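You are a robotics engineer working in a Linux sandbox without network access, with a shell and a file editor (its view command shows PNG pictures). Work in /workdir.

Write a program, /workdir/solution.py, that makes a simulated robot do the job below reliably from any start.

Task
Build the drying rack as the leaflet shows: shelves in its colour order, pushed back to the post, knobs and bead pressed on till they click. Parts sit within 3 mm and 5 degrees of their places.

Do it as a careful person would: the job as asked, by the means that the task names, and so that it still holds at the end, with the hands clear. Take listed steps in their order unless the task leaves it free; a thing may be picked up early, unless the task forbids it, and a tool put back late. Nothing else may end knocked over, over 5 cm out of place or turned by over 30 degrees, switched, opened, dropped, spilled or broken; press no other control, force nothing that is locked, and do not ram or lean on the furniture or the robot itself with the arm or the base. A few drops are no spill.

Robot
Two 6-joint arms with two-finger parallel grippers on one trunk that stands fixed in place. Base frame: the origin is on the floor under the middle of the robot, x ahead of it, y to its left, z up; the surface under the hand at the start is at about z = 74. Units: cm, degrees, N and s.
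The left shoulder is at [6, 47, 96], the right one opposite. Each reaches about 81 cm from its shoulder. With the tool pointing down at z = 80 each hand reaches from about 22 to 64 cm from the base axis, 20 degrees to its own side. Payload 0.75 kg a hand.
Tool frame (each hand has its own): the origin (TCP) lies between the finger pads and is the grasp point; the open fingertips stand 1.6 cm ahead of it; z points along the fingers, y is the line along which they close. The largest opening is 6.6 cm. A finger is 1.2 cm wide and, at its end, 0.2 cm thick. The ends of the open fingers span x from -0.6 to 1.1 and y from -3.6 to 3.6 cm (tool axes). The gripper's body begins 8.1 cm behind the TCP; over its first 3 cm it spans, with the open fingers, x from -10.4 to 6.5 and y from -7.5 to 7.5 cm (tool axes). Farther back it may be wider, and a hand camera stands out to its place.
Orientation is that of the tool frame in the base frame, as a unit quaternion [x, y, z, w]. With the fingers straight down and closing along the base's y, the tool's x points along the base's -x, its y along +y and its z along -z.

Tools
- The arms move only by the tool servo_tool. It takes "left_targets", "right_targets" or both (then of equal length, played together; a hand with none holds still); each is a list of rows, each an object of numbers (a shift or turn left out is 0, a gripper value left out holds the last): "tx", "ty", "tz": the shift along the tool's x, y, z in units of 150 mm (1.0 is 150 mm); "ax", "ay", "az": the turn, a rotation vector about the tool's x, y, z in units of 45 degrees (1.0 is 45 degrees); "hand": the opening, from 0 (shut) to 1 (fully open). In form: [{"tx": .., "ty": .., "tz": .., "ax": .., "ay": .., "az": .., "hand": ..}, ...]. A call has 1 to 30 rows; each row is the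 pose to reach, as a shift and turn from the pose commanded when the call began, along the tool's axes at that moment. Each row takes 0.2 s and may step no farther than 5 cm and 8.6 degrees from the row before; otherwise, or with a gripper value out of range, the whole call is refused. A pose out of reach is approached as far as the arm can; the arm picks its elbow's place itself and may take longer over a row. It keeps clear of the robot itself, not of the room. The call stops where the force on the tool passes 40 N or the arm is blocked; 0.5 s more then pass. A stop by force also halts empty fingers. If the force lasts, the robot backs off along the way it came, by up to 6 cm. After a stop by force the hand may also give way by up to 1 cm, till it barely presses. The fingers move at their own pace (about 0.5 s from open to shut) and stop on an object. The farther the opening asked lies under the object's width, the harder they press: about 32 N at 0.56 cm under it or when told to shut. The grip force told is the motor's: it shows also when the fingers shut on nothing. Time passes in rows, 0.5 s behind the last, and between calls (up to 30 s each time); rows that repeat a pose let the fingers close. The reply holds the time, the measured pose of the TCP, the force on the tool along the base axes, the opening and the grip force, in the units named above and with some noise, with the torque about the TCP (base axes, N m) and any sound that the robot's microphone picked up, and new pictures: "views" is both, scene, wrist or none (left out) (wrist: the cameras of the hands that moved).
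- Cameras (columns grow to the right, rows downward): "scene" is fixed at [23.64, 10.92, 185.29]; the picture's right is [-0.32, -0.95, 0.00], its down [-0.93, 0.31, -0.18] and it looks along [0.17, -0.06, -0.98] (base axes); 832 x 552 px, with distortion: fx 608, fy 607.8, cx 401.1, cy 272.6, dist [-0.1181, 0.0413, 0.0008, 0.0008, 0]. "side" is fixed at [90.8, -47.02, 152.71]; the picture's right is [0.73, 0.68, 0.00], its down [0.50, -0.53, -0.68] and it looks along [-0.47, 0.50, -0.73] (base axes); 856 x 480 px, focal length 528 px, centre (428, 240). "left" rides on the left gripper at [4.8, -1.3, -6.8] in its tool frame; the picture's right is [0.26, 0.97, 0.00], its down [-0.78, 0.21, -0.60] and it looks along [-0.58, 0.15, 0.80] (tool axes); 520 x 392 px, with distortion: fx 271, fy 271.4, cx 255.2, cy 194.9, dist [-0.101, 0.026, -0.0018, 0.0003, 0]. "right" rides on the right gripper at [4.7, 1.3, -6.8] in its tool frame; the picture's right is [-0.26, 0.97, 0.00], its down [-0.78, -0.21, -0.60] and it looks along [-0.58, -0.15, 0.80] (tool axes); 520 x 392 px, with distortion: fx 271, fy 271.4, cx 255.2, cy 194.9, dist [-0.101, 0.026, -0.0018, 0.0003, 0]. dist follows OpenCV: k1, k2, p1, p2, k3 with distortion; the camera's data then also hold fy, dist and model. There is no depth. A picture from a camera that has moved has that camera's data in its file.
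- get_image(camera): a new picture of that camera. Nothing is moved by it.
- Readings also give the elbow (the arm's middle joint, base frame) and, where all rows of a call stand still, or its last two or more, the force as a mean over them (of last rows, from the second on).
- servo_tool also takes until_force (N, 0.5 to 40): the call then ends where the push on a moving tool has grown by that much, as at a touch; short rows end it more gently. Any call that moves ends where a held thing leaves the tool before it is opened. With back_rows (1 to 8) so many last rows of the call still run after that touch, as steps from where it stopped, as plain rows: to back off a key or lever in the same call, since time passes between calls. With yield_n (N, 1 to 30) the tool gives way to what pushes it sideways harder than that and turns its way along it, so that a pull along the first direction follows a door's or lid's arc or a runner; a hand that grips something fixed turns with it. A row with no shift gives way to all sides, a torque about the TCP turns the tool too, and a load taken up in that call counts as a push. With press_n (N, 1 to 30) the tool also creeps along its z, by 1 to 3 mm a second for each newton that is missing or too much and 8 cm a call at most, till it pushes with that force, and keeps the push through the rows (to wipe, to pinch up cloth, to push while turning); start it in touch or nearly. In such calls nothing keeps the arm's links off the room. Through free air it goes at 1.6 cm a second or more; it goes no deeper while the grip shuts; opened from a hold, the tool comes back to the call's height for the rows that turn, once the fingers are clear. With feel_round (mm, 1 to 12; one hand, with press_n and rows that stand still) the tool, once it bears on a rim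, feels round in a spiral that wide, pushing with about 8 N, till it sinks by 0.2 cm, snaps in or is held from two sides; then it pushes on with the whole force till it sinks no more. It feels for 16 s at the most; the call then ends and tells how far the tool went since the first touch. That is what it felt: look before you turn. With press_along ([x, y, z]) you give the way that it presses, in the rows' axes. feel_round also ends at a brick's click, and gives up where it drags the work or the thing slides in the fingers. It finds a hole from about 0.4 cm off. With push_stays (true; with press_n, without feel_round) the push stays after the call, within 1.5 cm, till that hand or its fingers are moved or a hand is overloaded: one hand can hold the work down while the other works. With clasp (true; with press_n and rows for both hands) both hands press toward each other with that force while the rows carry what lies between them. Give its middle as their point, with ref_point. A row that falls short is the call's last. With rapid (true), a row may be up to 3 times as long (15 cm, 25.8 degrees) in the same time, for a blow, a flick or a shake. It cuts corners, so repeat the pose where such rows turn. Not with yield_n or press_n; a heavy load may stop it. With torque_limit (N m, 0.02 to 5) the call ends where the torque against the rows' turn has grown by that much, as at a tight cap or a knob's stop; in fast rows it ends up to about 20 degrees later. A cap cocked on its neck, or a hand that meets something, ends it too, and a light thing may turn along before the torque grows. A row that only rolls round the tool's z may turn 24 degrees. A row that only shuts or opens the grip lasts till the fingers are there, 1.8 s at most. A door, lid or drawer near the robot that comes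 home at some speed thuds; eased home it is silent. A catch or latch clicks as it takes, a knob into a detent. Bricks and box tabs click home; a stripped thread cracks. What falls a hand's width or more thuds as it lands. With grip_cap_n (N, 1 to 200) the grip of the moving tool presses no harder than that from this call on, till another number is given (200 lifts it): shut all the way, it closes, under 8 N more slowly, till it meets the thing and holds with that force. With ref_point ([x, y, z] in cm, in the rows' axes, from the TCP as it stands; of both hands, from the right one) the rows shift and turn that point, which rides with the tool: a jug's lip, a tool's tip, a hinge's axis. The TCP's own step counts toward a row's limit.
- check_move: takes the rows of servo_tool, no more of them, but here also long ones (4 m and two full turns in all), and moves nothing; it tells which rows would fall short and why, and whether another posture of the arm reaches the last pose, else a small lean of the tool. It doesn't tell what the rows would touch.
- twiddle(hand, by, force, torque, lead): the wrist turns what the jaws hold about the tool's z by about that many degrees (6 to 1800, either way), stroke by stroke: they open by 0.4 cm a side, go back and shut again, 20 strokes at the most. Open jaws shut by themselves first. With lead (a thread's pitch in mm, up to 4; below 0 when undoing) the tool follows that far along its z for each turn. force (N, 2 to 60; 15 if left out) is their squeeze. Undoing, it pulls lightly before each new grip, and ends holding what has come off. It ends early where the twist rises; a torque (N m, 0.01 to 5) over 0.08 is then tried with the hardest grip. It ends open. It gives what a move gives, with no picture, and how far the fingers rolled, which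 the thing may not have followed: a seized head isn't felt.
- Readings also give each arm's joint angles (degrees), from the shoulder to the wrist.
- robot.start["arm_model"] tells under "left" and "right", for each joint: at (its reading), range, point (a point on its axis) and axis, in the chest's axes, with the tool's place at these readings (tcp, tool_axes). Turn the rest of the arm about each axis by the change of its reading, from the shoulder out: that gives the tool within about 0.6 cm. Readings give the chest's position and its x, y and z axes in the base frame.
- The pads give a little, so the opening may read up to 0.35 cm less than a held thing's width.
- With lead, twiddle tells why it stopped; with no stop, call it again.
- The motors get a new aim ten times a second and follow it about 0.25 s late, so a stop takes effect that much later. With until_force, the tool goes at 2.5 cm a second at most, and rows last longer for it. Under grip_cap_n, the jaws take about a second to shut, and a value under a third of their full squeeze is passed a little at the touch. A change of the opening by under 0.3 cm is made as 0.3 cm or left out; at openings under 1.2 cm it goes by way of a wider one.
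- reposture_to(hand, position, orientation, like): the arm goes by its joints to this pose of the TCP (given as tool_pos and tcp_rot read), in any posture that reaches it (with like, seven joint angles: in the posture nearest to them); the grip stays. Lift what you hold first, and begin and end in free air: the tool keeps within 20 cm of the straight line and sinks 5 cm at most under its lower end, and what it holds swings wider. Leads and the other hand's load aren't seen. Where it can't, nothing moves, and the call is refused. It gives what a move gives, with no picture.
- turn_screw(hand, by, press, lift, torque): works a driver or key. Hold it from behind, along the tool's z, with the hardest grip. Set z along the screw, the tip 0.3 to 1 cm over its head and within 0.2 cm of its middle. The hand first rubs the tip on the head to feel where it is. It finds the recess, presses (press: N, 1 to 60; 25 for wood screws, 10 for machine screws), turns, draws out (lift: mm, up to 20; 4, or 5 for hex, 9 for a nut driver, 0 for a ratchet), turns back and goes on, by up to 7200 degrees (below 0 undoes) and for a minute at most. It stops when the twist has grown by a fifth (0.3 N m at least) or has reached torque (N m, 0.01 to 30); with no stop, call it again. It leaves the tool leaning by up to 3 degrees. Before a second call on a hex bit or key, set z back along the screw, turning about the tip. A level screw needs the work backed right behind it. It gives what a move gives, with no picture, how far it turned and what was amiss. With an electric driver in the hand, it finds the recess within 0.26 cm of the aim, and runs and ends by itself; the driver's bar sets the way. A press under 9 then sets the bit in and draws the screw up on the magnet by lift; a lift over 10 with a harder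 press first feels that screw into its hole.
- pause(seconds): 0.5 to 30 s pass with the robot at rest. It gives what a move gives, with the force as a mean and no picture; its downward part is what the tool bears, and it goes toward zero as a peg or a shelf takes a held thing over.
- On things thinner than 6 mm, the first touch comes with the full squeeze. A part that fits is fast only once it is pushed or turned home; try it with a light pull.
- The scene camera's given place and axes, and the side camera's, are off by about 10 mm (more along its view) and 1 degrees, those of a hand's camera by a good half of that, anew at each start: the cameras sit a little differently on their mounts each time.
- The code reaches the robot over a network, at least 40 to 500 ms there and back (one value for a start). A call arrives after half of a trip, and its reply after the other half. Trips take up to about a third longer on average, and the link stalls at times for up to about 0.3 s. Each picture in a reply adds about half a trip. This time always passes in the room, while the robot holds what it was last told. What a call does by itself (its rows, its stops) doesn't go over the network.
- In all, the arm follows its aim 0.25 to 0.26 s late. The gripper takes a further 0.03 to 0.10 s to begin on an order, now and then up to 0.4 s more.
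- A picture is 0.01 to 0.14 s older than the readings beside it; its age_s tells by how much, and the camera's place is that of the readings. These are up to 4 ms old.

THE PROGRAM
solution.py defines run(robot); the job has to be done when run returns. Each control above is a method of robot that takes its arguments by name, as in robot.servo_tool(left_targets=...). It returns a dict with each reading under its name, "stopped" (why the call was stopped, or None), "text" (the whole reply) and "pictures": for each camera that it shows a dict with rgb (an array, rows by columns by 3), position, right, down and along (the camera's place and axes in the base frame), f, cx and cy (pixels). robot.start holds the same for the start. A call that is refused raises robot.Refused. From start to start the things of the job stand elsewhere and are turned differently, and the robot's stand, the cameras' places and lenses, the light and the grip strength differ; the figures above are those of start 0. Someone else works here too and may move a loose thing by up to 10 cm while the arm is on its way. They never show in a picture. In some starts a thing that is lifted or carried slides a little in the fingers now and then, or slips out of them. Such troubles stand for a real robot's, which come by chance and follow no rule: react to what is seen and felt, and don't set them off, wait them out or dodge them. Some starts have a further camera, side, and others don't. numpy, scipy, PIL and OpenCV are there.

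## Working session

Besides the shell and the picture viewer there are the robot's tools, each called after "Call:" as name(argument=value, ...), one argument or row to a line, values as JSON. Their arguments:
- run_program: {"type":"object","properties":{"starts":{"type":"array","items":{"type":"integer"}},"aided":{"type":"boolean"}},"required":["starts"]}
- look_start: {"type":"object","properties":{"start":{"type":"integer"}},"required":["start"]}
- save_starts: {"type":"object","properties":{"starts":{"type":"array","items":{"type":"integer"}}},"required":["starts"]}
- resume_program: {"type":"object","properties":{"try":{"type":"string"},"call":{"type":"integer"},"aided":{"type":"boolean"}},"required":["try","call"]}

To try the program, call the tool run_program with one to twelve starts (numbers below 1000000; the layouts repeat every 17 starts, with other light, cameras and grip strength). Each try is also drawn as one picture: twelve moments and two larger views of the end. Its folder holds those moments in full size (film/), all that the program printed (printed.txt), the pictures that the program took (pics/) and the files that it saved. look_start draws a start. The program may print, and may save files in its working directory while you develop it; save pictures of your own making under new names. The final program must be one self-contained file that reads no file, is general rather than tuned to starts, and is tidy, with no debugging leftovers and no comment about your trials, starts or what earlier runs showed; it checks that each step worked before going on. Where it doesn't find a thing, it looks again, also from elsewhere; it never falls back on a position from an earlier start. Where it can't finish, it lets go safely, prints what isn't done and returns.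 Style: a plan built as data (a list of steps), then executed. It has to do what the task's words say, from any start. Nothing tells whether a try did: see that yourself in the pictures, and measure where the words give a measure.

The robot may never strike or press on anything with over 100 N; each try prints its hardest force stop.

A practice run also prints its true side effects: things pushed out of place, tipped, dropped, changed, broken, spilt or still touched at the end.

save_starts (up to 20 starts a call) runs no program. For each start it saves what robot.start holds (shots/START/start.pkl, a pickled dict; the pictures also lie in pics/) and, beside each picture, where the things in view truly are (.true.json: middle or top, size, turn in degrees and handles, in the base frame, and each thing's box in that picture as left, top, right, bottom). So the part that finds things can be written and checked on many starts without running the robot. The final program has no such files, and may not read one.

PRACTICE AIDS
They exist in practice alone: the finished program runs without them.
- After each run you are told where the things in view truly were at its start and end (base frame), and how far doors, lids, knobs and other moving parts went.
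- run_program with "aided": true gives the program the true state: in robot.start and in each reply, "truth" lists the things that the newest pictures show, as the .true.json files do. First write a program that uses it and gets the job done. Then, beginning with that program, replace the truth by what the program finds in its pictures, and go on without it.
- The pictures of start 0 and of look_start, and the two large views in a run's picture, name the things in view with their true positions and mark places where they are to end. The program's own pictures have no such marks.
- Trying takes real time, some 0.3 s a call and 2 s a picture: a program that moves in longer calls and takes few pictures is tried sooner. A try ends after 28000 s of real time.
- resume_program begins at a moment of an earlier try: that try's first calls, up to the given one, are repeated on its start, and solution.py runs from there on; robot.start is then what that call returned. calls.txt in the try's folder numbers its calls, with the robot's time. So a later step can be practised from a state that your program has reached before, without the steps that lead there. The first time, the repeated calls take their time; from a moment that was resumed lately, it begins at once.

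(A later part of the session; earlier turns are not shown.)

```bash
cd /workdir; cat src/d_view.py src/e_parts.py
```

```text
# ---------------------------------------------------------------- pictures


def camera_pose(picture):
    R = np.c_[picture["right"], picture["down"], picture["along"]]
    u, _, vt = np.linalg.svd(R)
    return pose(picture["position"], u @ vt)


def sample(image, uv):
    """Bilinear samples of an image at an array of pixel positions."""
    shape = uv.shape[:-1]
    uv = uv.reshape(shape[0], -1, 2).astype(np.float32)
    out = cv2.remap(image, uv, None, cv2.INTER_LINEAR, borderMode=cv2.BORDER_REPLICATE)
    return out.reshape(shape + image.shape[2:])


class View:
    """One picture: its lens, and how well lines at given places fit its edges."""

    BINS = 8

    def __init__(self, picture):
        self.rgb = np.asarray(picture["rgb"])
        self.size = np.array(self.rgb.shape[1::-1])
        self.focal = np.array([picture["f"], picture.get("fy", picture["f"])])
        self.middle = np.array([picture["cx"], picture["cy"]]) + PIXEL_ORIGIN
        self.dist = np.array(picture.get("dist", np.zeros(5)), float)
        image = cv2.GaussianBlur(self.rgb.astype(np.float32), (0, 0), 0.7)
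        self.image = image
        level = cv2.GaussianBlur(image.mean(2), (0, 0), 2.5)[..., None] + 25
        mix = np.array([[1, 1, 1], [2.4, -2.4, 0], [1.1, 1.1, -2.2]], np.float32) / 3
        colour = image @ mix.T
        self.slope = np.dstack([cv2.Scharr(colour, -1, 1, 0) / 32, cv2.Scharr(colour, -1, 0, 1) / 32])
        self.level = level[..., 0]
        self.maps = {}

    def project(self, P):
        """Pixels of points in the camera's frame."""
        k1, k2, p1, p2, k3 = self.dist
        z = np.maximum(P[..., 2], 0.05)
        x, y = P[..., 0] / z, P[..., 1] / z
        r2 = np.minimum(x * x + y * y, 4.0)
        k = 1 + r2 * (k1 + r2 * (k2 + r2 * k3))
        return np.stack([x * k + 2 * p1 * x * y + p2 * (r2 + 2 * x * x),
                         y * k + p1 * (r2 + 2 * y * y) + 2 * p2 * x * y], -1) * self.focal + self.middle

    def rays(self, uv):
        """Directions in the camera's frame of pixels, scaled to a depth of 1."""
        uv = np.asarray(uv, float)
        P = np.ones(uv.shape[:-1] + (3,))
        P[..., :2] = (uv - self.middle) / self.focal
        for _ in range(8):
            P[..., :2] += (uv - self.project(P)) / self.focal
        return P

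    def shows(self, P, border=3):
        uv = self.project(P)
        return (P[..., 2] > 1) & (uv > border).all(-1) & (uv < self.size - 1 - border).all(-1)

    def lines(self, P, tangents, pivot):
        """Pixels and normals of edge points, and how they move as their body is nudged about a pivot."""
        uv = self.project(P)
        D = np.stack([self.project(P + e * 1e-3) - uv for e in np.eye(3)], -1) * 1e3
        along = np.einsum("nij,nj->ni", D, tangents)
        normal = np.c_[-along[:, 1], along[:, 0]] / (np.linalg.norm(along, axis=1)[:, None] + 1e-9)
        J = np.concatenate([D, np.cross((P - pivot)[:, None], D)], 2)
        return uv, normal, J, np.linalg.norm(along, axis=1)

    def edge_map(self, blur):
        """For each direction, how near each pixel is to an edge that runs that way."""
        if blur not in self.maps:
            gx, gy = self.slope[..., :3], self.slope[..., 3:]
            xx, xy, yy = [np.einsum("ijk,ijk->ij", a, b) for a, b in ((gx, gx), (gx, gy), (gy, gy))]
            size = cv2.sqrt(xx + yy) / self.level
            size = size * size / (size * size + WEAK_EDGE ** 2 * 2)
            angle = cv2.phase(xx - yy, 2 * xy)
            grow = cv2.getStructuringElement(cv2.MORPH_ELLIPSE, (2 * blur - 1, 2 * blur - 1))
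            maps = []
            for k in range(self.BINS):
                m = size * np.maximum(np.cos(angle - np.float32(2 * np.pi * k / self.BINS)), 0) ** 2
                maps.append(cv2.GaussianBlur(cv2.dilate(m, grow), (0, 0), blur * 0.6))
            self.maps[blur] = np.array(maps)
        return self.maps[blur]

    def crossings(self, uv, normal, reach):
        """The edges met along each normal: their distances and strengths (0 to 1)."""
        steps = np.arange(-reach - 1, reach + 2)
        tangent = np.c_[normal[:, 1], -normal[:, 0]]
        grid = uv[:, None] + steps[None, :, None] * normal[:, None]
        slope = sum(sample(self.slope, grid + k * tangent[:, None]) for k in (-1.2, 0, 1.2)) / 3
        across = np.linalg.norm(slope[..., :3] * normal[:, None, :1] + slope[..., 3:] * normal[:, None, 1:], axis=2)
        along = np.linalg.norm(slope[..., :3] * tangent[:, None, :1] + slope[..., 3:] * tangent[:, None, 1:], axis=2)
        a, b, c = across[:, :-2], across[:, 1:-1], across[:, 2:]
        peak = (b > a) & (b >= c)
        place = steps[1:-1] + np.where(peak, 0.5 * (a - c) / np.minimum(a - 2 * b + c, -1e-6), 0)
        size = np.maximum(b - 1.5 * along[:, 1:-1], 0) / sample(self.level, grid[:, 1:-1])
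        strength = np.where(peak, size ** 2 / (size ** 2 + WEAK_EDGE ** 2), 0)
        best = np.argsort(-strength, axis=1)[:, :5]
        return np.take_along_axis(place, best, 1), np.take_along_axis(strength, best, 1)


PIXEL_ORIGIN = 0.0
WEAK_EDGE = 0.016


def visible_edges(view, shape, T, screens, spacing=4.0, limit=420):
    """The edge points of a shape at pose T (camera frame) that nothing hides, thinned out evenly.

    screens lists (shape, pose in the camera's frame, margin) of what may stand before it.
    """
    eye = inv(T)[:3, 3]
    points, tangents = shape.outline(eye)
    P = apply(T, points)
    index = np.flatnonzero(view.shows(P))
    if len(index):
        pixels = np.linalg.norm(view.project(P[index] + tangents[index] @ T[:3, :3].T * EDGE_STEP)
                                - view.project(P[index]), axis=1)
        run = np.cumsum(pixels)
        spacing = max(spacing, run[-1] / (limit * 2.2))
        index = index[np.diff(np.floor(run / spacing), prepend=-1) > 0]
        index = index[~shape.hides(eye, points[index], -shape.slack)]
    for other, place, margin in screens:
        if len(index):
            back = inv(place)
            index = index[~other.hides(back[:3, 3], apply(back, P[index]), margin)]
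    return points[index], tangents[index], index


@dataclass
class Match:
    """A shape fitted to a picture."""
    pose: np.ndarray
    information: np.ndarray
    support: float
    points: np.ndarray
    cost: float


def refine(view, points, tangents, T, prior, weight, widths):
    """Pull edge points onto the picture's edges; weight is the inverse covariance about the prior pose."""
    for width in widths:
        uv, normal, J, _ = view.lines(apply(T, points), tangents @ T[:3, :3].T, T[:3, 3])
        J = np.einsum("ni,nij->nj", normal, J)
        place, strength = view.crossings(uv, normal, int(2.5 * width + 1.5))
        start, d = offset(prior, T), np.zeros(6)
        noise = (0.3 ** 2 + 0.2 * width ** 2) * max(1.0, len(points) / 25)
        for _ in range(4):
            near = strength * np.exp(-0.5 * ((place - (J @ d)[:, None]) / width) ** 2)
            share = near / (near.sum(1, keepdims=True) + 0.25)
            H = (J * share.sum(1)[:, None]).T @ J / noise
            d = np.linalg.solve(H + weight, J.T @ (share * place).sum(1) / noise - weight @ start)
        T = nudge(T, d)
    d = offset(prior, T)
    return Match(T, H, float(near.max(1).mean()), apply(T, points), float(d @ weight @ d))


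def fit_shape(view, shape, prior, cov, screens=(), tries=5):
    """The pose of a shape in the camera's frame that fits the picture best, near a prior pose."""
    points, tangents, _ = visible_edges(view, shape, prior, screens)
    if len(points) < 12:
        return None
    weight = np.linalg.inv(cov)
    starts = search_poses(view, points, tangents, prior, cov, tries)
    found = [refine(view, points, tangents, T, prior, weight, (2.5, 1.6, 1.0)) for T in starts]
    best = max(found, key=lambda m: m.support - 0.004 * m.cost)
    points, tangents, _ = visible_edges(view, shape, best.pose, screens, 3.0)
    if len(points) < 12:
        return None
    return refine(view, points, tangents, best.pose, prior, weight, (1.2, 0.8, 0.8))


def search_poses(view, points, tangents, prior, cov, keep):
    """A random search, ever narrower, for poses whose edges lie on the picture's."""
    rng = np.random.default_rng(1)
    pick = np.linspace(0, len(points) - 1, min(len(points), 130)).astype(int)
    P, tangents = apply(prior, points[pick]), tangents[pick] @ prior[:3, :3].T
    uv, normal, J, _ = view.lines(P, tangents, prior[:3, 3])
    root = np.linalg.cholesky(cov)
    _, spread, modes = np.linalg.svd(np.einsum("ni,nij->nj", normal, J) @ root / np.sqrt(len(P)), full_matrices=False)
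    if spread[0] < 1.2:
        return [prior]
    modes = root @ modes.T
    bins = np.round(np.arctan2(normal[:, 1], normal[:, 0]) / np.pi * view.BINS).astype(int) % view.BINS
    J = (J @ modes).reshape(-1, 6).astype(np.float32)

    def score(z, blur):
        at = uv + (z.astype(np.float32) @ J.T).reshape(len(z), -1, 2)
        u, v = np.clip(np.round(at), 0, view.size - 1).astype(int).transpose(2, 0, 1)
        return view.edge_map(blur)[bins, v, u].mean(1) - 0.004 * (z * z).sum(1)

    def best_apart(z, value, count, apart):
        chosen = []
        for i in np.argsort(-value)[:400]:
            if len(chosen) < count and all(norm((z[i] - c) * spread) > apart for c in chosen):
                chosen.append(z[i])
        return np.array(chosen)

    count = int(np.clip(60 * np.prod(np.maximum(spread / 2.5, 1)), 300, 9000))
    z = rng.normal(size=(count, 6)) * np.where(spread > 1, 1.3, 0)
    for blur, count, step in ((4, 4 * keep, 2.2), (2, 2 * keep, 1.0)) if spread[0] > 4 else ((2, 2 * keep, 1.0),):
        z = best_apart(z, score(z, blur), count, blur * 0.8)
        for _ in range(3):
            near = z[:, None] + rng.normal(size=(len(z), 30, 6)) * np.minimum(step / spread, 0.6)
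            near[:, 0] = z
            z = near[np.arange(len(z)), score(near.reshape(-1, 6), blur).reshape(len(z), -1).argmax(1)]
    return [prior] + [nudge(prior, modes @ c) for c in best_apart(z, score(z, 2), keep, 1.5)]


def find_mount(hand, shots):
    """Where a hand's camera truly sits, from its fingers in pictures given as (view, opening)."""
    nominal = inv(CAMERA_MOUNT[hand])
    lever = np.eye(6)
    lever[:3, 3:] = -skew(nominal[:3, 3])
    cov = lever @ np.diag([0.5, 0.5, 0.6] + [0.35 * DEG] * 3) ** 2 @ lever.T
    weight = np.linalg.inv(cov)
    sets = []
    for view, opening in shots:
        points = np.concatenate([FINGERS[w].points + EY * w * opening / 2 for w in (-1, 1)])
        tangents = np.concatenate([FINGERS[w].tangents for w in (-1, 1)])
        keep = view.shows(apply(nominal, points), 12)
        sets.append((view, points[keep], tangents[keep]))
    view, points, tangents = sets[0]
    starts = search_poses(view, points, tangents, nominal, cov, 10)
    found = [refine(view, points, tangents, T, nominal, weight, (3, 2, 1.2, 0.8)) for T in starts]

    def worth(m):
        uv, normal, _, _ = view.lines(apply(m.pose, points), tangents @ m.pose[:3, :3].T, m.pose[:3, 3])
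        sides = [sample(view.image, (uv + k * normal)[None])[0].max(1) for k in (-3, 3)]
        return m.support - 0.004 * m.cost - np.mean(np.minimum(*sides) > 80)

    best = max(found, key=worth)
    T = best.pose
    for _ in range(2):
        total, pull = weight.copy(), weight @ offset(T, nominal)
        for view, points, tangents in sets:
            m = refine(view, points, tangents, T, T, weight, (1.5, 0.8, 0.8))
            total += m.information
            pull += (m.information + weight) @ offset(T, m.pose)
        T = nudge(T, np.linalg.solve(total, pull))
    return inv(T), best.support
# ------------------------------------------------------------------ the kit
# The rack's frame is that of its base: x to the right, y to the back, z up from the base's top.

TABLE = 74.0
BOARD = 0.6
BASE = (8.8, 7.6, 2.0)
SLOT_X, SLOT_Y, POST_Y = 6.1, -0.8, 5.63
TENON, PANEL_TOP, EAR_HOLE, EAR_TOP = 1.4, 15.2, 18.4, 20.1
PLATE = 0.43
RAILS = [1.48 + 3.5 * level for level in range(4)]
POST = (0.59, 15.0)
POST_DEPTH = 1.4
ROD_HEAD, ROD_LENGTH, ROD_TIP = 1.7, 14.55, 1.0
SHELF_HALF, SHELF_HIGH, TONGUE_END, PEG_Y, PEG_TOP = 5.75, 0.82, -10.32, -8.84, 1.77
KNOB = (1.03, 0.9)
BEAD = (1.08, 1.0)


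@dataclass
class Grip:
    """The tool's pose in a thing's frame, the width between the fingers, and how much it is disliked."""
    tool: np.ndarray
    width: float
    cost: float


@dataclass
class Kind:
    """What is known of a sort of thing; turns are the ways in which it is like itself."""
    shape: Shape
    boxes: Boxes
    grips: list = ()
    turns: list = (np.eye(4),)
    rests: list = (np.eye(4),)


def grips(point, across, way, width, tilts, cost=0.0, flips=(1, -1)):
    """Pinches whose fingertips reach a point along a way, tilted about the line between them."""
    found = []
    for tilt in tilts:
        tip = np.array(point, float) - np.multiply(way, 0.49 * abs(math.sin(tilt * DEG)))
        for flip in flips:
            tool = frame(tip, rot(np.multiply(across, tilt * DEG)) @ way, np.multiply(across, flip))
            found.append(Grip(tool @ shift(-0.38, 0, -TIP), width, cost + (tilt / 45) ** 2))
    return found


SPINS = [turn(EZ, a * DEG) for a in range(0, 360, 15)]
LYING = turn(EX, 90 * DEG)
UPSIDE_DOWN = turn(EX, np.pi)


def base_kind():
    x, y, high = BASE
    a, b, front, back = SLOT_X - 0.483, SLOT_X + 0.483, SLOT_Y - 3.04, SLOT_Y + 3.04
    spans = [(-x, x, -y, front, -high, 0), (-x, x, back, y, -high, 0), (-a, a, front, back, -high, 0),
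             (b, x, front, back, -high, 0), (-x, -b, front, back, -high, 0)]
    shape = Shape([box(*s) for s in spans], rims=[((0, POST_Y, 0), EZ, 0.615)])
    walls = [g for side in (-1, 1)
             for g in grips((side * (b + x) / 2, SLOT_Y, -1.1), EX, -EZ, x - b, range(-45, 46, 15))]
    return Kind(shape, Boxes.of((-x, x, -y, y, -high, 0)), walls, rests=[shift(z=high)])


def panel_kind(inward):
    """A side panel whose rails lie toward +x (inward 1) or -x."""
    t, face = PLATE, inward * (PLATE + 0.8)
    ear = Solid([(a * (t - c), b * (1.6 - c), z) for a in (-1, 1) for b in (-1, 1)
                 for c, z in ((0, PANEL_TOP), (0, EAR_TOP - 0.2), (0.18, EAR_TOP))])
    rails = [Solid([(x, y, top - down) for x in (inward * t, face)
                    for y, down in ((-5.5, 0.7), (-5.5, 0.3), (-4.85, 0), (5.5, 0), (5.5, 0.7))]) for top in RAILS]
    plate, tenon = (-t, t, -5.5, 5.5, 0, PANEL_TOP), (-t, t, -2.98, 2.98, -TENON, 0)
    shape = Shape([box(*plate), box(*tenon), ear] + rails, rims=[((x, 0, EAR_HOLE), EX, 0.58) for x in (-t, t)])
    boxes = Boxes.of(plate, tenon, (-t, t, -1.6, 1.6, PANEL_TOP, EAR_TOP),
                     *[(inward * t, face, -5.5, 5.5, top - 0.7, top) for top in RAILS])
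    return Kind(shape, boxes, grips((0, 0, EAR_HOLE - 1.9), EX, -EZ, 2 * t, range(-50, 51, 10)),
                rests=[shift(z=TENON)])


def post_kind():
    r, length = POST
    pinches = [g for deep, cost in ((2.4, 0.0), (1.2, 0.5))
               for g in grips((0, 0, length - deep), EX, -EZ, 2 * r, (0, 8, 16, 24, 32), cost)]
    return Kind(Shape([drum(r, 0, length)], bevel=0.1), Boxes.of((-r, r, -r, r, 0, length)), pinches, SPINS)


def yoke_kind():
    a, b, h = SLOT_X - 0.5, SLOT_X + 0.5, PLATE
    spans = [(-8, 8, -2.6, -1.64, -h, h), (-8, 8, 1.64, 2.6, -h, h), (-a, a, -1.64, 1.64, -h, h),
             (b, 8, -1.64, 1.64, -h, h), (-8, -b, -1.64, 1.64, -h, h)]
    pinches = [g for x, cost in ((0, 0.0), (4.0, 0.8))
               for g in grips((x, 0, -h - 0.25), EY, -EZ, 5.2, range(-40, 41, 10), cost)]
    return Kind(Shape([box(*s) for s in spans]), Boxes.of((-8, 8, -2.6, 2.6, -h, h)), pinches,
                [np.eye(4), turn(EZ, np.pi), UPSIDE_DOWN, turn(EY, np.pi)], [shift(z=h)])


def rod_kind():
    """The rod lies along z, with the underside of its head at the origin."""
    shape = Shape([drum(1.055, -ROD_HEAD, 0), drum(0.47, 0, ROD_LENGTH - ROD_TIP),
                   drum(0.376, ROD_LENGTH - ROD_TIP, ROD_LENGTH)], bevel=0.1)
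    boxes = Boxes.of((-1, 1, -1, 1, -ROD_HEAD, 0), (-0.47, 0.47, -0.47, 0.47, 0, ROD_LENGTH))
    return Kind(shape, boxes, grips((0, -0.7, -0.85), EX, -EY, 2.11, (0, -10, -20, -30, -40)), SPINS)


def shelf_kind():
    w, l, h = 5.555, SHELF_HALF, SHELF_HIGH
    inner = l - 0.94
    back = Solid([(a * (w - dx), l - dy, z) for a in (-1, 1) for z in (0, h)
                  for dx, dy in ((0, 0.94), (0, 0.475), (0.41, 0))])
    outline = [(1.69, -l)] + [(0.94 + 0.75 * math.cos(a), TONGUE_END + 0.75 - 0.75 * math.sin(a))
                              for a in np.arange(4) * np.pi / 6]
    solids = [box(-w, w, -l, -inner, 0, h), back, box(-w, 0.97 - w, -inner, inner, 0, h),
              box(w - 0.97, w, -inner, inner, 0, h), drum(0.39, h, PEG_TOP, 0, PEG_Y),
              Solid([(a * x, y, z) for x, y in outline for a in (-1, 1) for z in (0, h)])]
    solids += [box(k * 1.71 - 0.54, k * 1.71 + 0.54, -inner, inner, 0, 0.33) for k in range(-2, 3)]
    boxes = Boxes.of((-w, w, -l, l, 0, h), (-1.69, 1.69, TONGUE_END, -l, 0, h),
                     (-0.39, 0.39, PEG_Y - 0.39, PEG_Y + 0.39, h, PEG_TOP))
    return Kind(Shape(solids), boxes, grips((0, -l - 1.7, 0.12), EX, -EZ, 3.38, range(-8, 41, 8)))


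def knob_kind():
    """The knob stands along z with its hole below."""
    r, h = KNOB
    return Kind(Shape([drum(r, -h, h)], bevel=0.2), Boxes.of((-r, r, -r, r, -h, h)),
                grips((0, 0, 0.35 - h), EX, -EZ, 2 * r, (0, 10, 20, 30, 40, 46)), SPINS,
                [shift(z=h), shift(z=r) @ LYING, shift(z=h) @ UPSIDE_DOWN])


def bead_kind():
    """The bead's hole opens toward -z."""
    r, h = BEAD
    return Kind(Shape([drum(r, -h, h)], rims=[((0, 0, -h), EZ, 0.5)], bevel=0.2), Boxes.of((-r, r, -r, r, -h, h)),
                grips((0, -0.42, 0.1), EX, -EY, 2 * r, (0, 10, 20, 30, 40)), SPINS,
                [shift(z=r) @ LYING, shift(z=h), shift(z=h) @ UPSIDE_DOWN])


def board_kind():
    span = (-15.0, 15.0, -16.5, 16.5, 0, BOARD)
    return Kind(Shape([box(*span)]), Boxes.of(span))


COLOURS = ("blue", "green", "yellow", "red")
SHELF_KIND, KNOB_KIND, BOARD_KIND = shelf_kind(), knob_kind(), board_kind()
KINDS = {"base": base_kind(), "left panel": panel_kind(1), "right panel": panel_kind(-1), "post": post_kind(),
         "yoke": yoke_kind(), "rod": rod_kind(), "bead": bead_kind(),
         "left board": BOARD_KIND, "right board": BOARD_KIND,
         **{c + " shelf": SHELF_KIND for c in COLOURS}, **{c + " knob": KNOB_KIND for c in COLOURS}}
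```

```bash
cd /workdir; cat src/f_belief.py src/g_space.py src/h_arms.py
```

```text
# ------------------------------------------------------------ what is where


def spread(cm, degrees):
    """Covariance of a pose from its standard deviations, each one number or three."""
    return np.diag(np.r_[np.ones(3) * cm, np.ones(3) * degrees * DEG] ** 2)


def twice(R):
    return np.kron(np.eye(2), R)


def lever(arm):
    """How the nudge of a frame shows at a point that rides with it, so far from its origin."""
    L = np.eye(6)
    L[:3, 3:] = -skew(arm)
    return L


class Belief:
    """A Kalman filter over the errors of both arms and the poses of cameras and things.

    Each camera and thing is a frame whose pose is kept relative to its parent: the room (None),
    a hand or another thing.
    """

    JOINT_ERRORS = np.array([1.0, 1.3, 1.5, 1.8, 2.0, 1.8, 0.4]) * DEG
    BUILD_ERRORS = np.r_[[0.1] * 3, [0.3 * DEG] * 2, [0.2] * 3]
    DRIFT = np.r_[[0.06] * 3, [0.17 * DEG] * 3]

    def __init__(self):
        self.cov = np.zeros((0, 0))
        self.slots, self.local, self.parent, self.errors, self.joints = {}, {}, {}, {}, {}
        for hand in SIDE:
            sigma = np.r_[self.JOINT_ERRORS, self.BUILD_ERRORS, self.DRIFT]
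            self.errors[hand] = np.zeros(len(sigma))
            self.reserve(hand, np.diag(sigma ** 2))

    def reserve(self, name, cov):
        if name not in self.slots:
            self.slots[name] = slice(len(self.cov), len(self.cov) + len(cov))
            self.cov = np.pad(self.cov, (0, len(cov)))
        slot = self.slots[name]
        self.cov[slot], self.cov[:, slot] = 0, 0
        self.cov[slot, slot] = cov

    def put(self, name, T, cov, parent=None):
        self.reserve(name, cov)
        self.local[name], self.parent[name] = T, parent

    def loosen(self, name, cov):
        """Allow for the thing having moved; cov is along its parent's axes."""
        self.cov[self.slots[name], self.slots[name]] += cov

    def arm_moved(self, hand, q):
        """Take new joint readings; what the model of the errors leaves out fades with the way gone."""
        if hand in self.joints:
            kept = math.exp(-(norm((q - self.joints[hand]) * [1.5, 1.5, 1, 0.6, 0.8, 0.5]) / 0.9))
            stop = self.slots[hand].stop
            drift = slice(stop - 6, stop)
            self.errors[hand][-6:] *= kept
            self.cov[drift] *= kept
            self.cov[:, drift] *= kept
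            self.cov[drift, drift] += np.diag(self.DRIFT ** 2) * (1 - kept * kept)
        self.joints[hand] = q

    def error_terms(self, hand, q):
        """How the errors turn the joints, and how the rest of them nudge the tool."""
        by_joint = np.c_[np.eye(6), np.eye(6)[2] * (math.sin(q[1] + q[2]) * 2 - 1.5)]
        T, rest = forward(hand, q), np.zeros((6, 14))
        rest[:3, :3], rest[3:, 3:5], rest[:3, 5:8], rest[:, 8:] = T[:3, :3], T[:3, :2], np.eye(3), np.eye(6)
        return by_joint, rest

    def reading_for(self, hand, T, near):
        """The joint readings at which the tool truly is at T."""
        by_joint, rest = self.error_terms(hand, near)
        errors = self.errors[hand]
        q = inverse(hand, nudge(T, -rest @ errors[7:]), near)
        return (near if q is None else q) - by_joint @ errors[:7]

    def world(self, name):
        """The pose of a frame in the room, and its change with each number of the filter."""
        J = np.zeros((6, len(self.cov)))
        if name is None:
            return np.eye(4), J
        if name in SIDE:
            by_joint, rest = self.error_terms(name, self.joints[name])
            q = self.joints[name] + by_joint @ self.errors[name][:7]
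            J[:, self.slots[name]] = np.c_[jacobian(name, q) @ by_joint, rest]
            return nudge(forward(name, q), rest @ self.errors[name][7:]), J
        P, J = self.world(self.parent[name])
        T = P @ self.local[name]
        J = lever(T[:3, 3] - P[:3, 3]) @ J
        J[:, self.slots[name]] += twice(P[:3, :3])
        return T, J

    def relative(self, origin, name):
        (A, JA), (B, JB) = self.world(origin), self.world(name)
        return inv(A) @ B, twice(A[:3, :3].T) @ (JB - lever(B[:3, 3] - A[:3, 3]) @ JA)

    def pose(self, name, origin=None):
        return self.relative(origin, name)[0]

    def doubt(self, name, origin=None):
        J = self.relative(origin, name)[1]
        return J @ self.cov @ J.T

    def attach(self, name, parent):
        """From now on the thing rides with another parent."""
        T, J = self.relative(parent, name)
        change = np.eye(len(self.cov))
        change[self.slots[name]] = J
        self.cov = change @ self.cov @ change.T
        self.local[name], self.parent[name] = T, parent

    def learn(self, origin, name, information, pull):
        """Take a measurement of a relative pose: pull is its information times its offset from the belief."""
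        J = self.relative(origin, name)[1]
        gain = self.cov @ J.T @ np.linalg.inv(np.eye(6) + information @ J @ self.cov @ J.T)
        self.cov -= gain @ information @ J @ self.cov
        self.cov = (self.cov + self.cov.T) / 2
        change = gain @ pull
        for key, slot in self.slots.items():
            if key in SIDE:
                self.errors[key] += change[slot]
            else:
                self.local[key] = nudge(self.local[key], change[slot])

    def assume(self, origin, name, T, cov):
        """Take it that the thing lies at T, as nearly as cov tells."""
        information = np.linalg.inv(cov)
        self.learn(origin, name, information, information @ offset(self.pose(name, origin), T))

    def holder(self, name):
        """The hand that the thing rides with, if any."""
        while name is not None and name not in SIDE:
            name = self.parent[name]
        return name
# ------------------------------------------------------- room for the arms

FURNITURE = Boxes.join([Boxes.of((20, 110, -90, 90, 60, TABLE)),
                        Boxes.of((-40, 15, -75, 75, 60, 83.5), margin=0.8),
                        Boxes.of((-22, -8, -6, 6, 83, 190), margin=1.0)])
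POSTURE_LOW = np.array([-120, -70, 22, -168, 10, -171]) * DEG
POSTURE_HIGH = np.array([120, 67, 168, 168, 120, 171]) * DEG
SAFE_GAP = 2.0


def posture(hand, T, near=None):
    """Joint angles for a tool pose, if they keep well within the joints' ranges."""
    q = inverse(hand, T, near)
    return q if q is not None and (q > POSTURE_LOW).all() and (q < POSTURE_HIGH).all() else None


def strain(q):
    """How awkward a posture is: nearly stretched, near a limit or with the wrist nearly straight."""
    slack = np.minimum(q - POSTURE_LOW, POSTURE_HIGH - q) / (np.array([20, 12, 28, 60, 25, 15]) * DEG)
    return float(np.sum(np.maximum(1 - slack, 0) ** 2 * [1, 1, 3, 1, 2, 1.5]) + 0.15 * q[3] ** 2)


def line_postures(hand, poses, near=None):
    """The postures for tool poses that follow one another, or None if one cannot be had."""
    found = []
    for T in poses:
        near = posture(hand, T, near)
        if near is None:
            return None
        found.append(near)
    return found


def arm_boxes(hand, q, opening):
    T = forward(hand, q)
    return Boxes.join([finger_boxes(opening).at(T), HAND_BODY.at(T), link_boxes(hand, [q])])


class Space:
    """What one arm has to keep clear of.

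    The fingers may touch the things in touch; load is what rides with the tool, as boxes in its frame.
    """

    def __init__(self, hand, opening, obstacles, touch=(), load=None):
        self.hand, self.fingers, self.load = hand, finger_boxes(opening), load
        self.obstacles = Boxes.join(obstacles)
        self.all = Boxes.join([self.obstacles, *touch])

    def room(self, postures):
        """For each posture, how much room is left."""
        poses = np.array([forward(self.hand, q) for q in postures])
        sets = [(self.fingers.at(poses), self.obstacles), (HAND_BODY.at(poses), self.all),
                (link_boxes(self.hand, postures), self.all)]
        if self.load is not None:
            sets.append((self.load.at(poses), self.all))
        return np.min([boxes.room(others).reshape(len(poses), -1).min(1) for boxes, others in sets], axis=0)

    def allows(self, poses, gap=0.0, near=None):
        postures = line_postures(self.hand, poses, near)
        return postures is not None and self.room(postures).min() >= gap

    def route(self, start, goal):
        """Postures from start to goal, such that the straight joint moves between them are clear."""
        rng = np.random.default_rng(0)
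        nodes = [start, goal] + [q for end in (start, goal) for q in self.ways_out(end)]
        ends = np.minimum(self.room([start, goal]), SAFE_GAP) - 0.15

        def clear(i, j):
            size = joint_way(nodes[i], nodes[j])
            t = np.linspace(0, 1, int(size / 2.0) + 3)
            need = np.full(len(t), SAFE_GAP)
            for node, way in ((i, t), (j, 1 - t)):
                if node < 2:
                    need = np.minimum(need, ends[node] + 0.12 * size * way)
            return (self.room([nodes[i] + (nodes[j] - nodes[i]) * k for k in t]) >= need).all()

        for _ in range(4):
            nodes[2:] = [q for q, room in zip(nodes[2:], self.room(nodes[2:])) if room >= SAFE_GAP]
            path = shortest_path(nodes, lambda a, b: joint_way(a, b) + 8, clear)
            if path:
                return path
            for _ in range(16):
                q = start + (goal - start) * rng.uniform() + rng.normal(size=6) * [0.4, 0.3, 0.3, 0.3, 0.3, 0.5]
                nodes.append(np.clip(q - [0, 0.3, 0, 0, 0, 0], POSTURE_LOW, POSTURE_HIGH))
        return None

    def ways_out(self, q):
        """Postures above, behind and nearer to the shoulder than the given one."""
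        T = forward(self.hand, q)
        inward = unit((shoulder(self.hand) - T[:3, 3]) * [1, 1, 0])
        steps = [EZ * 4, EZ * 10, EZ * 18 + inward * 5, -T[:3, 2] * 6, inward * 8 + EZ * 3, inward * 16 + EZ * 12]
        found = [posture(self.hand, moved(T, d), q) for d in steps]
        raised = [np.clip(q + np.array([0, -a, a * b, 0, a * (1 - b), 0]) * DEG, POSTURE_LOW, POSTURE_HIGH)
                  for a, b in ((18, 0), (40, 0.4))]
        return [p for p in found if p is not None] + raised


def joint_way(a, b):
    """About how far the hand goes between two postures."""
    return norm((a - b) * [50, 50, 42, 22, 24, 15])


def shortest_path(nodes, length, clear):
    """The shortest chain of nodes from the first to the second whose links are clear, tested as needed."""
    lengths = np.array([[length(a, b) for a in nodes] for b in nodes])
    tested = set()
    while True:
        far, before = dijkstra(lengths, indices=0, return_predecessors=True)
        if not np.isfinite(far[1]):
            return None
        path = [1]
        while path[0]:
            path.insert(0, before[path[0]])
        for i, j in zip(path, path[1:]):
            if (i, j) not in tested:
                tested.add((i, j))
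                if not clear(i, j):
                    lengths[i, j] = lengths[j, i] = np.inf
                    break
        else:
            return [nodes[i] for i in path]
# ------------------------------------------------------------ moving the arms

STIFFNESS = np.array([130.0, 130.0, 110.0, 40.0, 40.0, 10.0]) * 100
PLAY = np.array([0.2, 1.0, 0.45, 0.3, 0.3, 0.3]) * DEG


class Trouble(Exception):
    """A step did not go as it should; it may be tried again."""


class Lead:
    """How far one arm's command is ahead of its joints.

    Friction holds a joint until the command leads it by its play. Lead and play are learnt from each free move.
    """

    def __init__(self):
        self.now, self.play = np.zeros(6), PLAY.copy()
        self.cov = np.zeros((6, 2, 2))
        self.cov[:, 1, 1] = (0.3 * PLAY) ** 2
        self.forget()

    def forget(self):
        self.now = np.zeros(6)
        self.cov[:, 0, 0], self.cov[:, 0, 1], self.cov[:, 1, 0] = PLAY ** 2, 0, 0

    def commands(self, q, targets):
        """The commands that take the joints through the targets, and the way each joint goes last."""
        lead, way, commands = self.now.copy(), np.zeros(6), []
        for target in targets:
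            moves = np.abs(target - q) > 0.012 * DEG
            way = np.where(moves, np.sign(target - q), way)
            lead = np.where(moves, way * self.play, lead)
            q = np.where(moves, target, q)
            commands.append(q + lead)
        return commands, way

    def learn(self, way, travel):
        self.cov[:, 0, 0] += (0.02 * DEG) ** 2 + np.minimum(0.015 * travel, 0.5 * PLAY) ** 2
        self.cov[:, 1, 1] += np.minimum(0.002 * travel, 0.1 * PLAY) ** 2
        for j in np.flatnonzero(way):
            row = np.array([1.0, -way[j]])
            gain = self.cov[j] @ row / (row @ self.cov[j] @ row + (0.04 * DEG) ** 2)
            change = gain * (way[j] * self.play[j] - self.now[j])
            self.cov[j] -= np.outer(gain, row @ self.cov[j])
            self.now[j] += change[0]
            self.play[j] = np.clip(self.play[j] + change[1], 0.2 * PLAY[j], 3 * PLAY[j])


class Arms:
    """Both arms, told where the tool is truly to be."""

    def __init__(self, robot, belief):
        self.robot, self.belief = robot, belief
        self.lead = {hand: Lead() for hand in SIDE}
        self.opening = {}
        self.read(robot.start)

    def read(self, reply):
        self.reply = reply
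        for hand in SIDE:
            rough = joints_of(reply, hand)
            q = inverse(hand, tool_of(reply, hand), rough)
            q = rough if q is None or np.abs(q - rough).max() > 1.5 * DEG else q
            if hand in self.belief.joints:
                self.lead[hand].now -= q - self.belief.joints[hand]
            self.belief.arm_moved(hand, q)
            self.opening[hand] = reply[hand + "_grip_width"]
        return reply

    def tool(self, hand):
        return self.belief.pose(hand)

    def posture(self, hand):
        q = inverse(hand, self.tool(hand), self.belief.joints[hand])
        return self.belief.joints[hand] if q is None else q

    def play(self, targets, openings=None, free=True):
        """Take the joints of one or both arms through target readings, in one call."""
        arguments, rapid, ways = {}, False, {}
        before = dict(self.belief.joints)
        for hand, path in targets.items():
            lead = self.lead[hand]
            commands, ways[hand] = lead.commands(before[hand], path)
            poses = [forward(hand, q) for q in [before[hand] + lead.now] + commands]
            rapid |= any(cm > 4.9 or angle > 8.4 * DEG for cm, angle in map(gap, poses, poses[1:]))
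            steps = [inv(poses[0]) @ T for T in poses[1:]]
            rows = [dict(zip(("tx", "ty", "tz", "ax", "ay", "az"), map(float, np.r_[D[:3, 3] / 15, w / (45 * DEG)])))
                    for D, w in zip(steps, unwrapped_turns(steps))]
            if openings and openings.get(hand) is not None:
                rows[0]["hand"] = float(np.clip(openings[hand] / OPEN, 0, 1))
            arguments[hand + "_targets"] = rows
            lead.now = commands[-1] - before[hand]
        if rapid:
            arguments["rapid"] = True
        reply = self.read(self.robot.servo_tool(**arguments))
        for hand in targets:
            if reply["stopped"] or any(key.startswith(hand) and "reach" in key for key in reply):
                self.lead[hand].forget()
            elif free:
                self.lead[hand].learn(ways[hand], np.abs(self.belief.joints[hand] - before[hand]))
        if reply["stopped"]:
            raise Trouble("the move was stopped: " + str(reply["stopped"]))
        return reply

    def readings(self, hand, poses):
        near, found = self.belief.joints[hand], []
        for T in poses:
            near = self.belief.reading_for(hand, T, near)
            found.append(near)
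        return found

    def follow(self, hand, postures, opening=None, pace=1.0):
        """Go through postures by straight joint moves, easing into and out of each."""
        path = []
        for a, b in zip(postures, postures[1:]):
            poses = [forward(hand, a + (b - a) * k) for k in np.linspace(0, 1, 7)]
            cm, angle = 6 * np.max(list(map(gap, poses, poses[1:])), axis=0)
            count = int(max(cm / 5.0, angle / (11 * DEG), np.abs(b - a).max() / (12 * DEG)) / pace) + 2
            t = np.arange(1, count + 1) / count
            path += [a + (b - a) * k for k in t - 0.08 * np.sin(2 * np.pi * t)]
        path = [self.belief.reading_for(hand, forward(hand, q), q) for q in path]
        parts = int(np.ceil(len(path) / 30))
        for part in np.array_split(np.array(path), parts):
            self.play({hand: list(part)}, {hand: opening})

    def line(self, hand, goal, step=2.0, opening=None, free=True):
        """Take the tool straight to a pose, so many cm a row."""
        start = self.tool(hand)
        cm, angle = gap(start, goal)
        count = min(30, int(max(cm / step, angle / (6 * DEG))) + 1)
        poses = [blend(start, goal, (k + 1) / count) for k in range(count)]
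        return self.play({hand: self.readings(hand, poses)}, {hand: opening}, free)

    def miss(self, hand, goal, point):
        """How far a point that rides with the tool is from where it would be at the goal."""
        return apply(goal, point) - apply(self.tool(hand), point)

    def settle(self, hand, goal, point=(0, 0, TIP), within=0.04, tries=4):
        """Correct the tool in free air until a point that rides with it is in place."""
        for _ in range(tries):
            if norm(self.miss(hand, goal, point)) < within and gap(self.tool(hand), goal)[1] < 0.4 * DEG:
                break
            self.line(hand, goal)

    def pressing(self, hand, goal, point, force):
        """Target readings with which a point of the tool presses with a force once the tool is at the goal."""
        q = self.readings(hand, [goal])[0]
        arm = goal[:3, :3] @ np.asarray(point, float)
        return q + jacobian(hand, q).T @ np.r_[force, np.cross(arm, force)] / STIFFNESS

    def grip(self, hand, opening):
        """Open or shut the fingers, and tell where they have stopped."""
        row = {"hand": float(np.clip(opening / OPEN, 0, 1))}
        self.read(self.robot.servo_tool(**{hand + "_targets": [row]}))
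        return self.opening[hand]


def unwrapped_turns(steps):
    """Rotation vectors of the steps, each as near as may be to the one before."""
    last = np.zeros(3)
    for D in steps:
        w = rotvec(D[:3, :3])
        other = w * (1 - 2 * np.pi / max(norm(w), 1e-9))
        last = w if norm(w - last) <= norm(other - last) else other
        yield last
```

```bash
cd /workdir; cat src/i_eyes.py src/k_hands.py
```

```text
# ------------------------------------------------------------------- seeing

SURE = 0.5
SHIFTED = spread((0.7, 0.7, 0.15), (2, 2, 7))
SLIPPED = spread(0.5, 7)


class Eyes:
    """Fits the things' shapes to pictures and tells the belief."""

    def __init__(self, robot, belief, arms):
        self.robot, self.belief, self.arms = robot, belief, arms
        for camera, picture in robot.start["pictures"].items():
            if camera in SIDE:
                mount = find_mount(camera, [(View(picture), arms.opening[camera])])[0]
                belief.put(camera + " camera", mount, spread((0.03, 0.03, 0.06), 0.25), camera)
            else:
                T = camera_pose(picture)
                axes = twice(T[:3, :3])
                belief.put(camera + " camera", T, axes @ spread((1.0, 1.0, 1.8), 1.0) @ axes.T)

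    def picture(self, camera):
        return View(self.arms.read(self.robot.get_image(camera=camera))["pictures"][camera])

    def screens(self, camera, name):
        """What may stand between a camera and a thing."""
        belief, found = self.belief, []
        back = inv(belief.pose(camera + " camera"))
        for hand in SIDE:
            if hand == camera:
                found += finger_screens(belief.local[hand + " camera"], self.arms.opening[hand])
            else:
                found.append((arm_boxes(hand, self.arms.posture(hand), self.arms.opening[hand]), back, 0.1))
        return found + [(kind.shape, back @ belief.pose(other), -0.04) for other, kind in KINDS.items()
                        if other != name and other in belief.local and kind is not BOARD_KIND]

    def look(self, camera, *names):
        """Take a picture, and tell which of the things it shows where they are thought to be, or near there."""
        view = self.picture(camera)
        return {name for name in names if self.see(camera, view, name)}

    def see(self, camera, view, name):
        """True if the thing is found, False if it is missing, None if too little of it can be seen."""
        belief, eye = self.belief, camera + " camera"
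        prior, doubt = belief.pose(name, eye), belief.doubt(name, eye)
        axes = twice(belief.pose(belief.parent[name], eye)[:3, :3])
        slack = SLIPPED if belief.holder(name) else SHIFTED
        screens, best = self.screens(camera, name), None
        for cov in (doubt + spread(0.06, 0.5), doubt + axes @ slack @ axes.T):
            match = fit_shape(view, KINDS[name].shape, prior, cov, screens)
            if match is not None and (best is None or match.support > best[0].support + 0.08):
                best = match, cov
            if best is None or best[0].support > SURE + 0.12:
                break
        if best is None:
            return None
        match, cov = best
        information, pull = self.measurement(view, match, prior, cov)
        surprise = pull @ np.linalg.lstsq(information + information @ doubt @ information, pull, rcond=1e-9)[0]
        trace("see", camera, name, view, match, prior, surprise)
        if match.support < SURE:
            return False
        if surprise > 25:
            belief.loosen(name, slack)
        belief.learn(eye, name, information, pull)
        return True

    @staticmethod
    def measurement(view, match, prior, cov):
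        """What a match tells, allowing for edges that a picture shows a little beside the shape's."""
        middle = match.points.mean(0)
        size, far = match.points.std(0).sum() * 0.8, norm(middle)
        blur = (0.012 + 0.25 * far / view.focal[0]) / size
        axes = lever(match.pose[:3, 3] - middle) @ twice(frame((0, 0, 0), middle, EY)[:3, :3])
        across = 0.008 + 0.0006 * far
        noise = axes @ spread((across, across, far * (blur + 0.001)), 0.08 + 0.6 * blur / DEG) @ axes.T
        damp = np.linalg.inv(np.eye(6) + match.information @ noise)
        pull = (match.information + np.linalg.inv(cov)) @ offset(prior, match.pose)
        return damp @ match.information, damp @ pull


def trace(*what):
    pass
# ------------------------------------------------------- taking and carrying

REST = np.array([30, -18, 112, 0, 80, 0]) * DEG
ASIDE = np.array([88, -16, 112, 0, 80, 0]) * DEG
HOVER = 5.5
SPARE = 1.3
LIFT = 3.0


@dataclass
class Choice:
    """How a thing is to be taken: by which hand and grip, turned how where it lies and where it goes."""
    hand: str
    grip: Grip
    take: np.ndarray
    put: np.ndarray
    cost: float


def backed(T, cm):
    return T @ shift(z=-cm)


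class Hands:
    """Moves that any step needs: getting about, looking, taking and letting go."""

    def __init__(self, robot):
        self.belief = Belief()
        self.arms = Arms(robot, self.belief)
        self.eyes = Eyes(robot, self.belief, self.arms)
        self.fixed = [FURNITURE]

    def things(self):
        return [name for name in KINDS if name in self.belief.local]

    def boxes(self, name, origin=None):
        return KINDS[name].boxes.at(self.belief.pose(name, origin))

    def held(self, hand):
        return [name for name in self.things() if self.belief.holder(name) == hand]

    def arm(self, hand):
        return Boxes.join([arm_boxes(hand, self.arms.posture(hand), self.arms.opening[hand])]
                          + [self.boxes(name) for name in self.held(hand)])

    def space(self, hand, opening, touch=(), without=(), more=(), alone=False):
        """What the arm has to keep clear of; alone leaves out the other arm and what either holds."""
        lying = [n for n in self.things() if not self.belief.holder(n) and n not in (*touch, *without)]
        obstacles = self.fixed + [self.boxes(n) for n in lying] + list(more) + ([] if alone else [self.arm(OTHER[hand])])
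        load = [] if alone else [self.boxes(n, hand) for n in self.held(hand)]
        return Space(hand, opening, obstacles, [self.boxes(n) for n in touch], Boxes.join(load) if load else None)

    def go(self, hand, q, opening=None):
        """Take the arm to a posture along a clear route."""
        if q is None:
            raise Trouble("out of the %s arm's reach" % hand)
        start = self.arms.posture(hand)
        if joint_way(start, q) < 0.5 and opening is None:
            return
        width = max(self.arms.opening[hand], opening or 0)
        route = self.space(hand, width).route(start, q)
        if route is None and not self.held(OTHER[hand]) and not self.resting(OTHER[hand]):
            self.rest(OTHER[hand])
            route = self.space(hand, width).route(start, q)
        if route is None:
            raise Trouble("no clear way for the %s arm" % hand)
        self.arms.follow(hand, route, opening, 0.8 if self.held(hand) else 1.2)

    def travel(self, hand, goal, opening=None):
        self.go(hand, posture(hand, goal), opening)

    def rest(self, hand, where=REST):
        self.go(hand, where * [-SIDE[hand], 1, 1, 1, 1, 1])

    def resting(self, hand):
        return any(joint_way(self.arms.posture(hand), q * [-SIDE[hand], 1, 1, 1, 1, 1]) < 4 for q in (REST, ASIDE))

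    def sweep(self, hand, poses, opening):
        """The room that an arm takes up at some tool poses."""
        postures = [posture(hand, T) for T in poses]
        return Boxes.join([arm_boxes(hand, q, opening) for q in postures if q is not None])

    def make_way(self, hand, poses):
        """Put the other arm to rest if it stands where this one is to work."""
        if not self.held(OTHER[hand]) and self.arm(OTHER[hand]).room(self.sweep(hand, poses, OPEN)).min() < 2.5:
            self.rest(OTHER[hand])

    def viewpoints(self, hand, points, far, way=None, avoid=(), screens=()):
        """Postures from which the hand's camera sees the points, the best first; way is the wanted line of sight."""
        points = np.reshape(points, (-1, 3))
        middle, mount = points.mean(0), self.belief.local[hand + " camera"]
        outward = math.atan2(*(middle - shoulder(hand))[1::-1])
        sight = mount[:3, :3] @ unit([0, -0.22, 1])
        now, found = self.arms.posture(hand), []
        for tilt, swing in [(0, 0)] + [(t, s) for t in (20, 40, 60) for s in (-50, -25, 0, 25, 50)] + [(20, 180)]:
            lean = rot(EZ * (outward + swing * DEG)) @ rot(EY * (180 - tilt) * DEG)
            for roll in range(0, 360, 20):
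                R = lean @ about_z(roll * DEG)
                for cm in (far, far * 1.3):
                    q = posture(hand, pose(middle - R @ (mount[:3, 3] + sight * cm), R))
                    if q is not None:
                        off = 0 if way is None else 6 * (1 - R @ sight @ unit(way))
                        found.append((off + 0.5 * strain(q) + joint_way(now, q) / 60 + (cm > far) * 0.4, q))
        found = sorted(found, key=lambda item: item[0])[:160]
        if not found:
            return []
        room = self.space(hand, OPEN, more=avoid).room([q for _, q in found])
        blocks = Boxes.join([self.boxes(n) for n in self.things() if KINDS[n] is not BOARD_KIND
                             and self.belief.holder(n) is None] + list(screens))
        good = []
        for (cost, q), left in zip(found, room):
            if left >= SAFE_GAP:
                T = forward(hand, q)
                eye = apply(T, mount[:3, 3])
                near = points + unit(eye - points) * 1.3
                hidden = Boxes.join([blocks, finger_boxes(OPEN).at(T)]).hides(eye, near, -0.05)
                seen = apply(inv(T @ mount), points)
                hidden |= (np.abs(seen[:, :2]) > seen[:, 2:] * [0.85, 0.66]).any(1)
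                if hidden.mean() < 0.7:
                    good.append((cost + 4 * hidden.mean(), q))
        return [q for _, q in sorted(good, key=lambda item: item[0])]

    def watch(self, hand, points, far=18, way=None, avoid=(), screens=()):
        """Take the hand's camera to where it sees the points; False if there is no such place."""
        for q in self.viewpoints(hand, points, far, way, avoid, screens)[:2]:
            try:
                self.go(hand, q, OPEN)
                return True
            except Trouble as trouble:
                trace("note", str(trouble))
        return False

    def rated(self, hand, lines, space):
        """The cost of each line of tool poses that the arm can follow, by its number."""
        costs, postures = {}, []
        for index, poses in lines.items():
            line = line_postures(hand, poses)
            if line is not None:
                costs[index] = strain(line[0]) + 0.4 * max(map(strain, line[1:])) + 6 * abs(poses[0][2, 1])
                postures += line
        if not costs:
            return {}
        room = space.room(postures).reshape(len(costs), -1).min(1)
        return {index: cost + 2 * max(0.0, 0.1 - left) for (index, cost), left in zip(costs.items(), room) if left > 0}

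    def choose(self, name, path, hands=tuple(SIDE)):
        """The best way to take a thing so that it can be put at path[0], coming by the other poses."""
        kind, now, choices = KINDS[name], self.belief.pose(name), []
        for hand in hands:
            opening = min(OPEN, max(g.width for g in kind.grips) + SPARE)
            here = self.space(hand, opening, touch=[name], alone=True)
            there = self.space(hand, opening, without=[name], alone=True)
            there.all = Boxes.join([there.all, kind.boxes.at(path[0])])
            for grip in kind.grips:
                holds = dict(enumerate(t @ grip.tool for t in kind.turns))
                takes = self.rated(hand, {i: [now @ T, backed(now @ T, HOVER), moved(now @ T, EZ * LIFT)]
                                          for i, T in holds.items() if abs((now @ T)[2, 1]) < 0.5}, here)
                puts = takes and self.rated(hand, {i: [P @ T for P in path] + [backed(path[0] @ T, HOVER * 0.7)]
                                                   for i, T in holds.items() if abs((path[0] @ T)[2, 1]) < 0.5}, there)
                if puts:
                    i, j = min(takes, key=takes.get), min(puts, key=puts.get)
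                    choices.append(Choice(hand, grip, kind.turns[i], kind.turns[j] @ inv(kind.turns[i]),
                                          grip.cost + 0.6 * takes[i] + puts[j]))
        return min(choices, key=lambda choice: choice.cost, default=None)

    def take(self, name, choice):
        """Bring the fingers to a thing, by sight, and shut them on it."""
        hand, arms, width = choice.hand, self.arms, choice.grip.width

        def goal():
            return self.belief.pose(name) @ choice.take @ choice.grip.tool

        self.make_way(hand, [goal(), backed(goal(), HOVER)])
        for _ in range(3):
            before = goal()
            self.travel(hand, backed(before, HOVER), OPEN)
            if not self.eyes.look(hand, name):
                raise Missing(name)
            if gap(before, goal())[0] < 1.2 and gap(before, goal())[1] < 10 * DEG:
                break
        arms.line(hand, backed(goal(), HOVER - 1.5), 0.8, min(OPEN, width + self.spare(name)))
        arms.line(hand, backed(goal(), 2.0), 1.2)
        if norm(arms.miss(hand, backed(goal(), 2.0), (0, 0, TIP))) > 0.08:
            arms.settle(hand, backed(goal(), 1.6), within=0.08, tries=2)
        arms.line(hand, goal(), 1.0)
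        if norm(arms.miss(hand, goal(), (0, 0, TIP))) > 0.5:
            arms.line(hand, backed(goal(), HOVER), free=False)
            raise Trouble("the fingers did not get down to the " + name)
        arms.settle(hand, goal(), within=0.08, tries=2)
        found = arms.grip(hand, 0)
        trace("note", "grip %s %.2f for %.2f, force %s" % (name, found, width, arms.reply[hand + "_gripper_force"]))
        if not width - 0.6 < found < width + 0.3:
            arms.grip(hand, width + self.spare(name))
            arms.line(hand, backed(arms.tool(hand), HOVER))
            self.belief.loosen(name, SHIFTED)
            raise Trouble("the fingers did not shut on the %s as they should" % name)
        self.belief.attach(name, hand)
        self.belief.loosen(name, spread((0.03, 0.1, 0.03), (1.0, 0.7, 1.0)))
        self.centre_in_fingers(name, inv(choice.take @ choice.grip.tool))

    @staticmethod
    def spare(name):
        return 0.6 if name == "base" else SPARE

    def centre_in_fingers(self, name, planned):
        """Shut fingers have the thing midway between them, with its faces along theirs."""
        belief, tip = self.belief, np.array([0.38, 0, TIP])
        now = belief.local[name]
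        rows = lever(tip - now[:3, 3])
        d = rows @ offset(now, planned)
        information = np.diag([0, 1 / 0.03 ** 2, 0, 1 / (0.8 * DEG) ** 2, 0, 1 / (0.8 * DEG) ** 2])
        belief.learn(belief.parent[name], name, rows.T @ information @ rows, rows.T @ information @ d)

    def lift(self, hand, name, cm):
        self.arms.line(hand, moved(self.arms.tool(hand), EZ * cm), 1.2, free=False)

    def let_go(self, hand, name, parent=None, back=HOVER * 0.7):
        """Open the fingers and draw them back."""
        width = self.arms.opening[hand]
        self.belief.attach(name, parent)
        self.belief.loosen(name, spread(0.08, 1.0))
        self.arms.grip(hand, min(OPEN, width + self.spare(name) + 0.1))
        self.arms.line(hand, backed(self.arms.tool(hand), back), 1.5, free=False)


class Missing(Trouble):
    """A thing is not where it was thought to be."""

    def __init__(self, name):
        super().__init__("the %s is not where it was" % name)
        self.name = name
```

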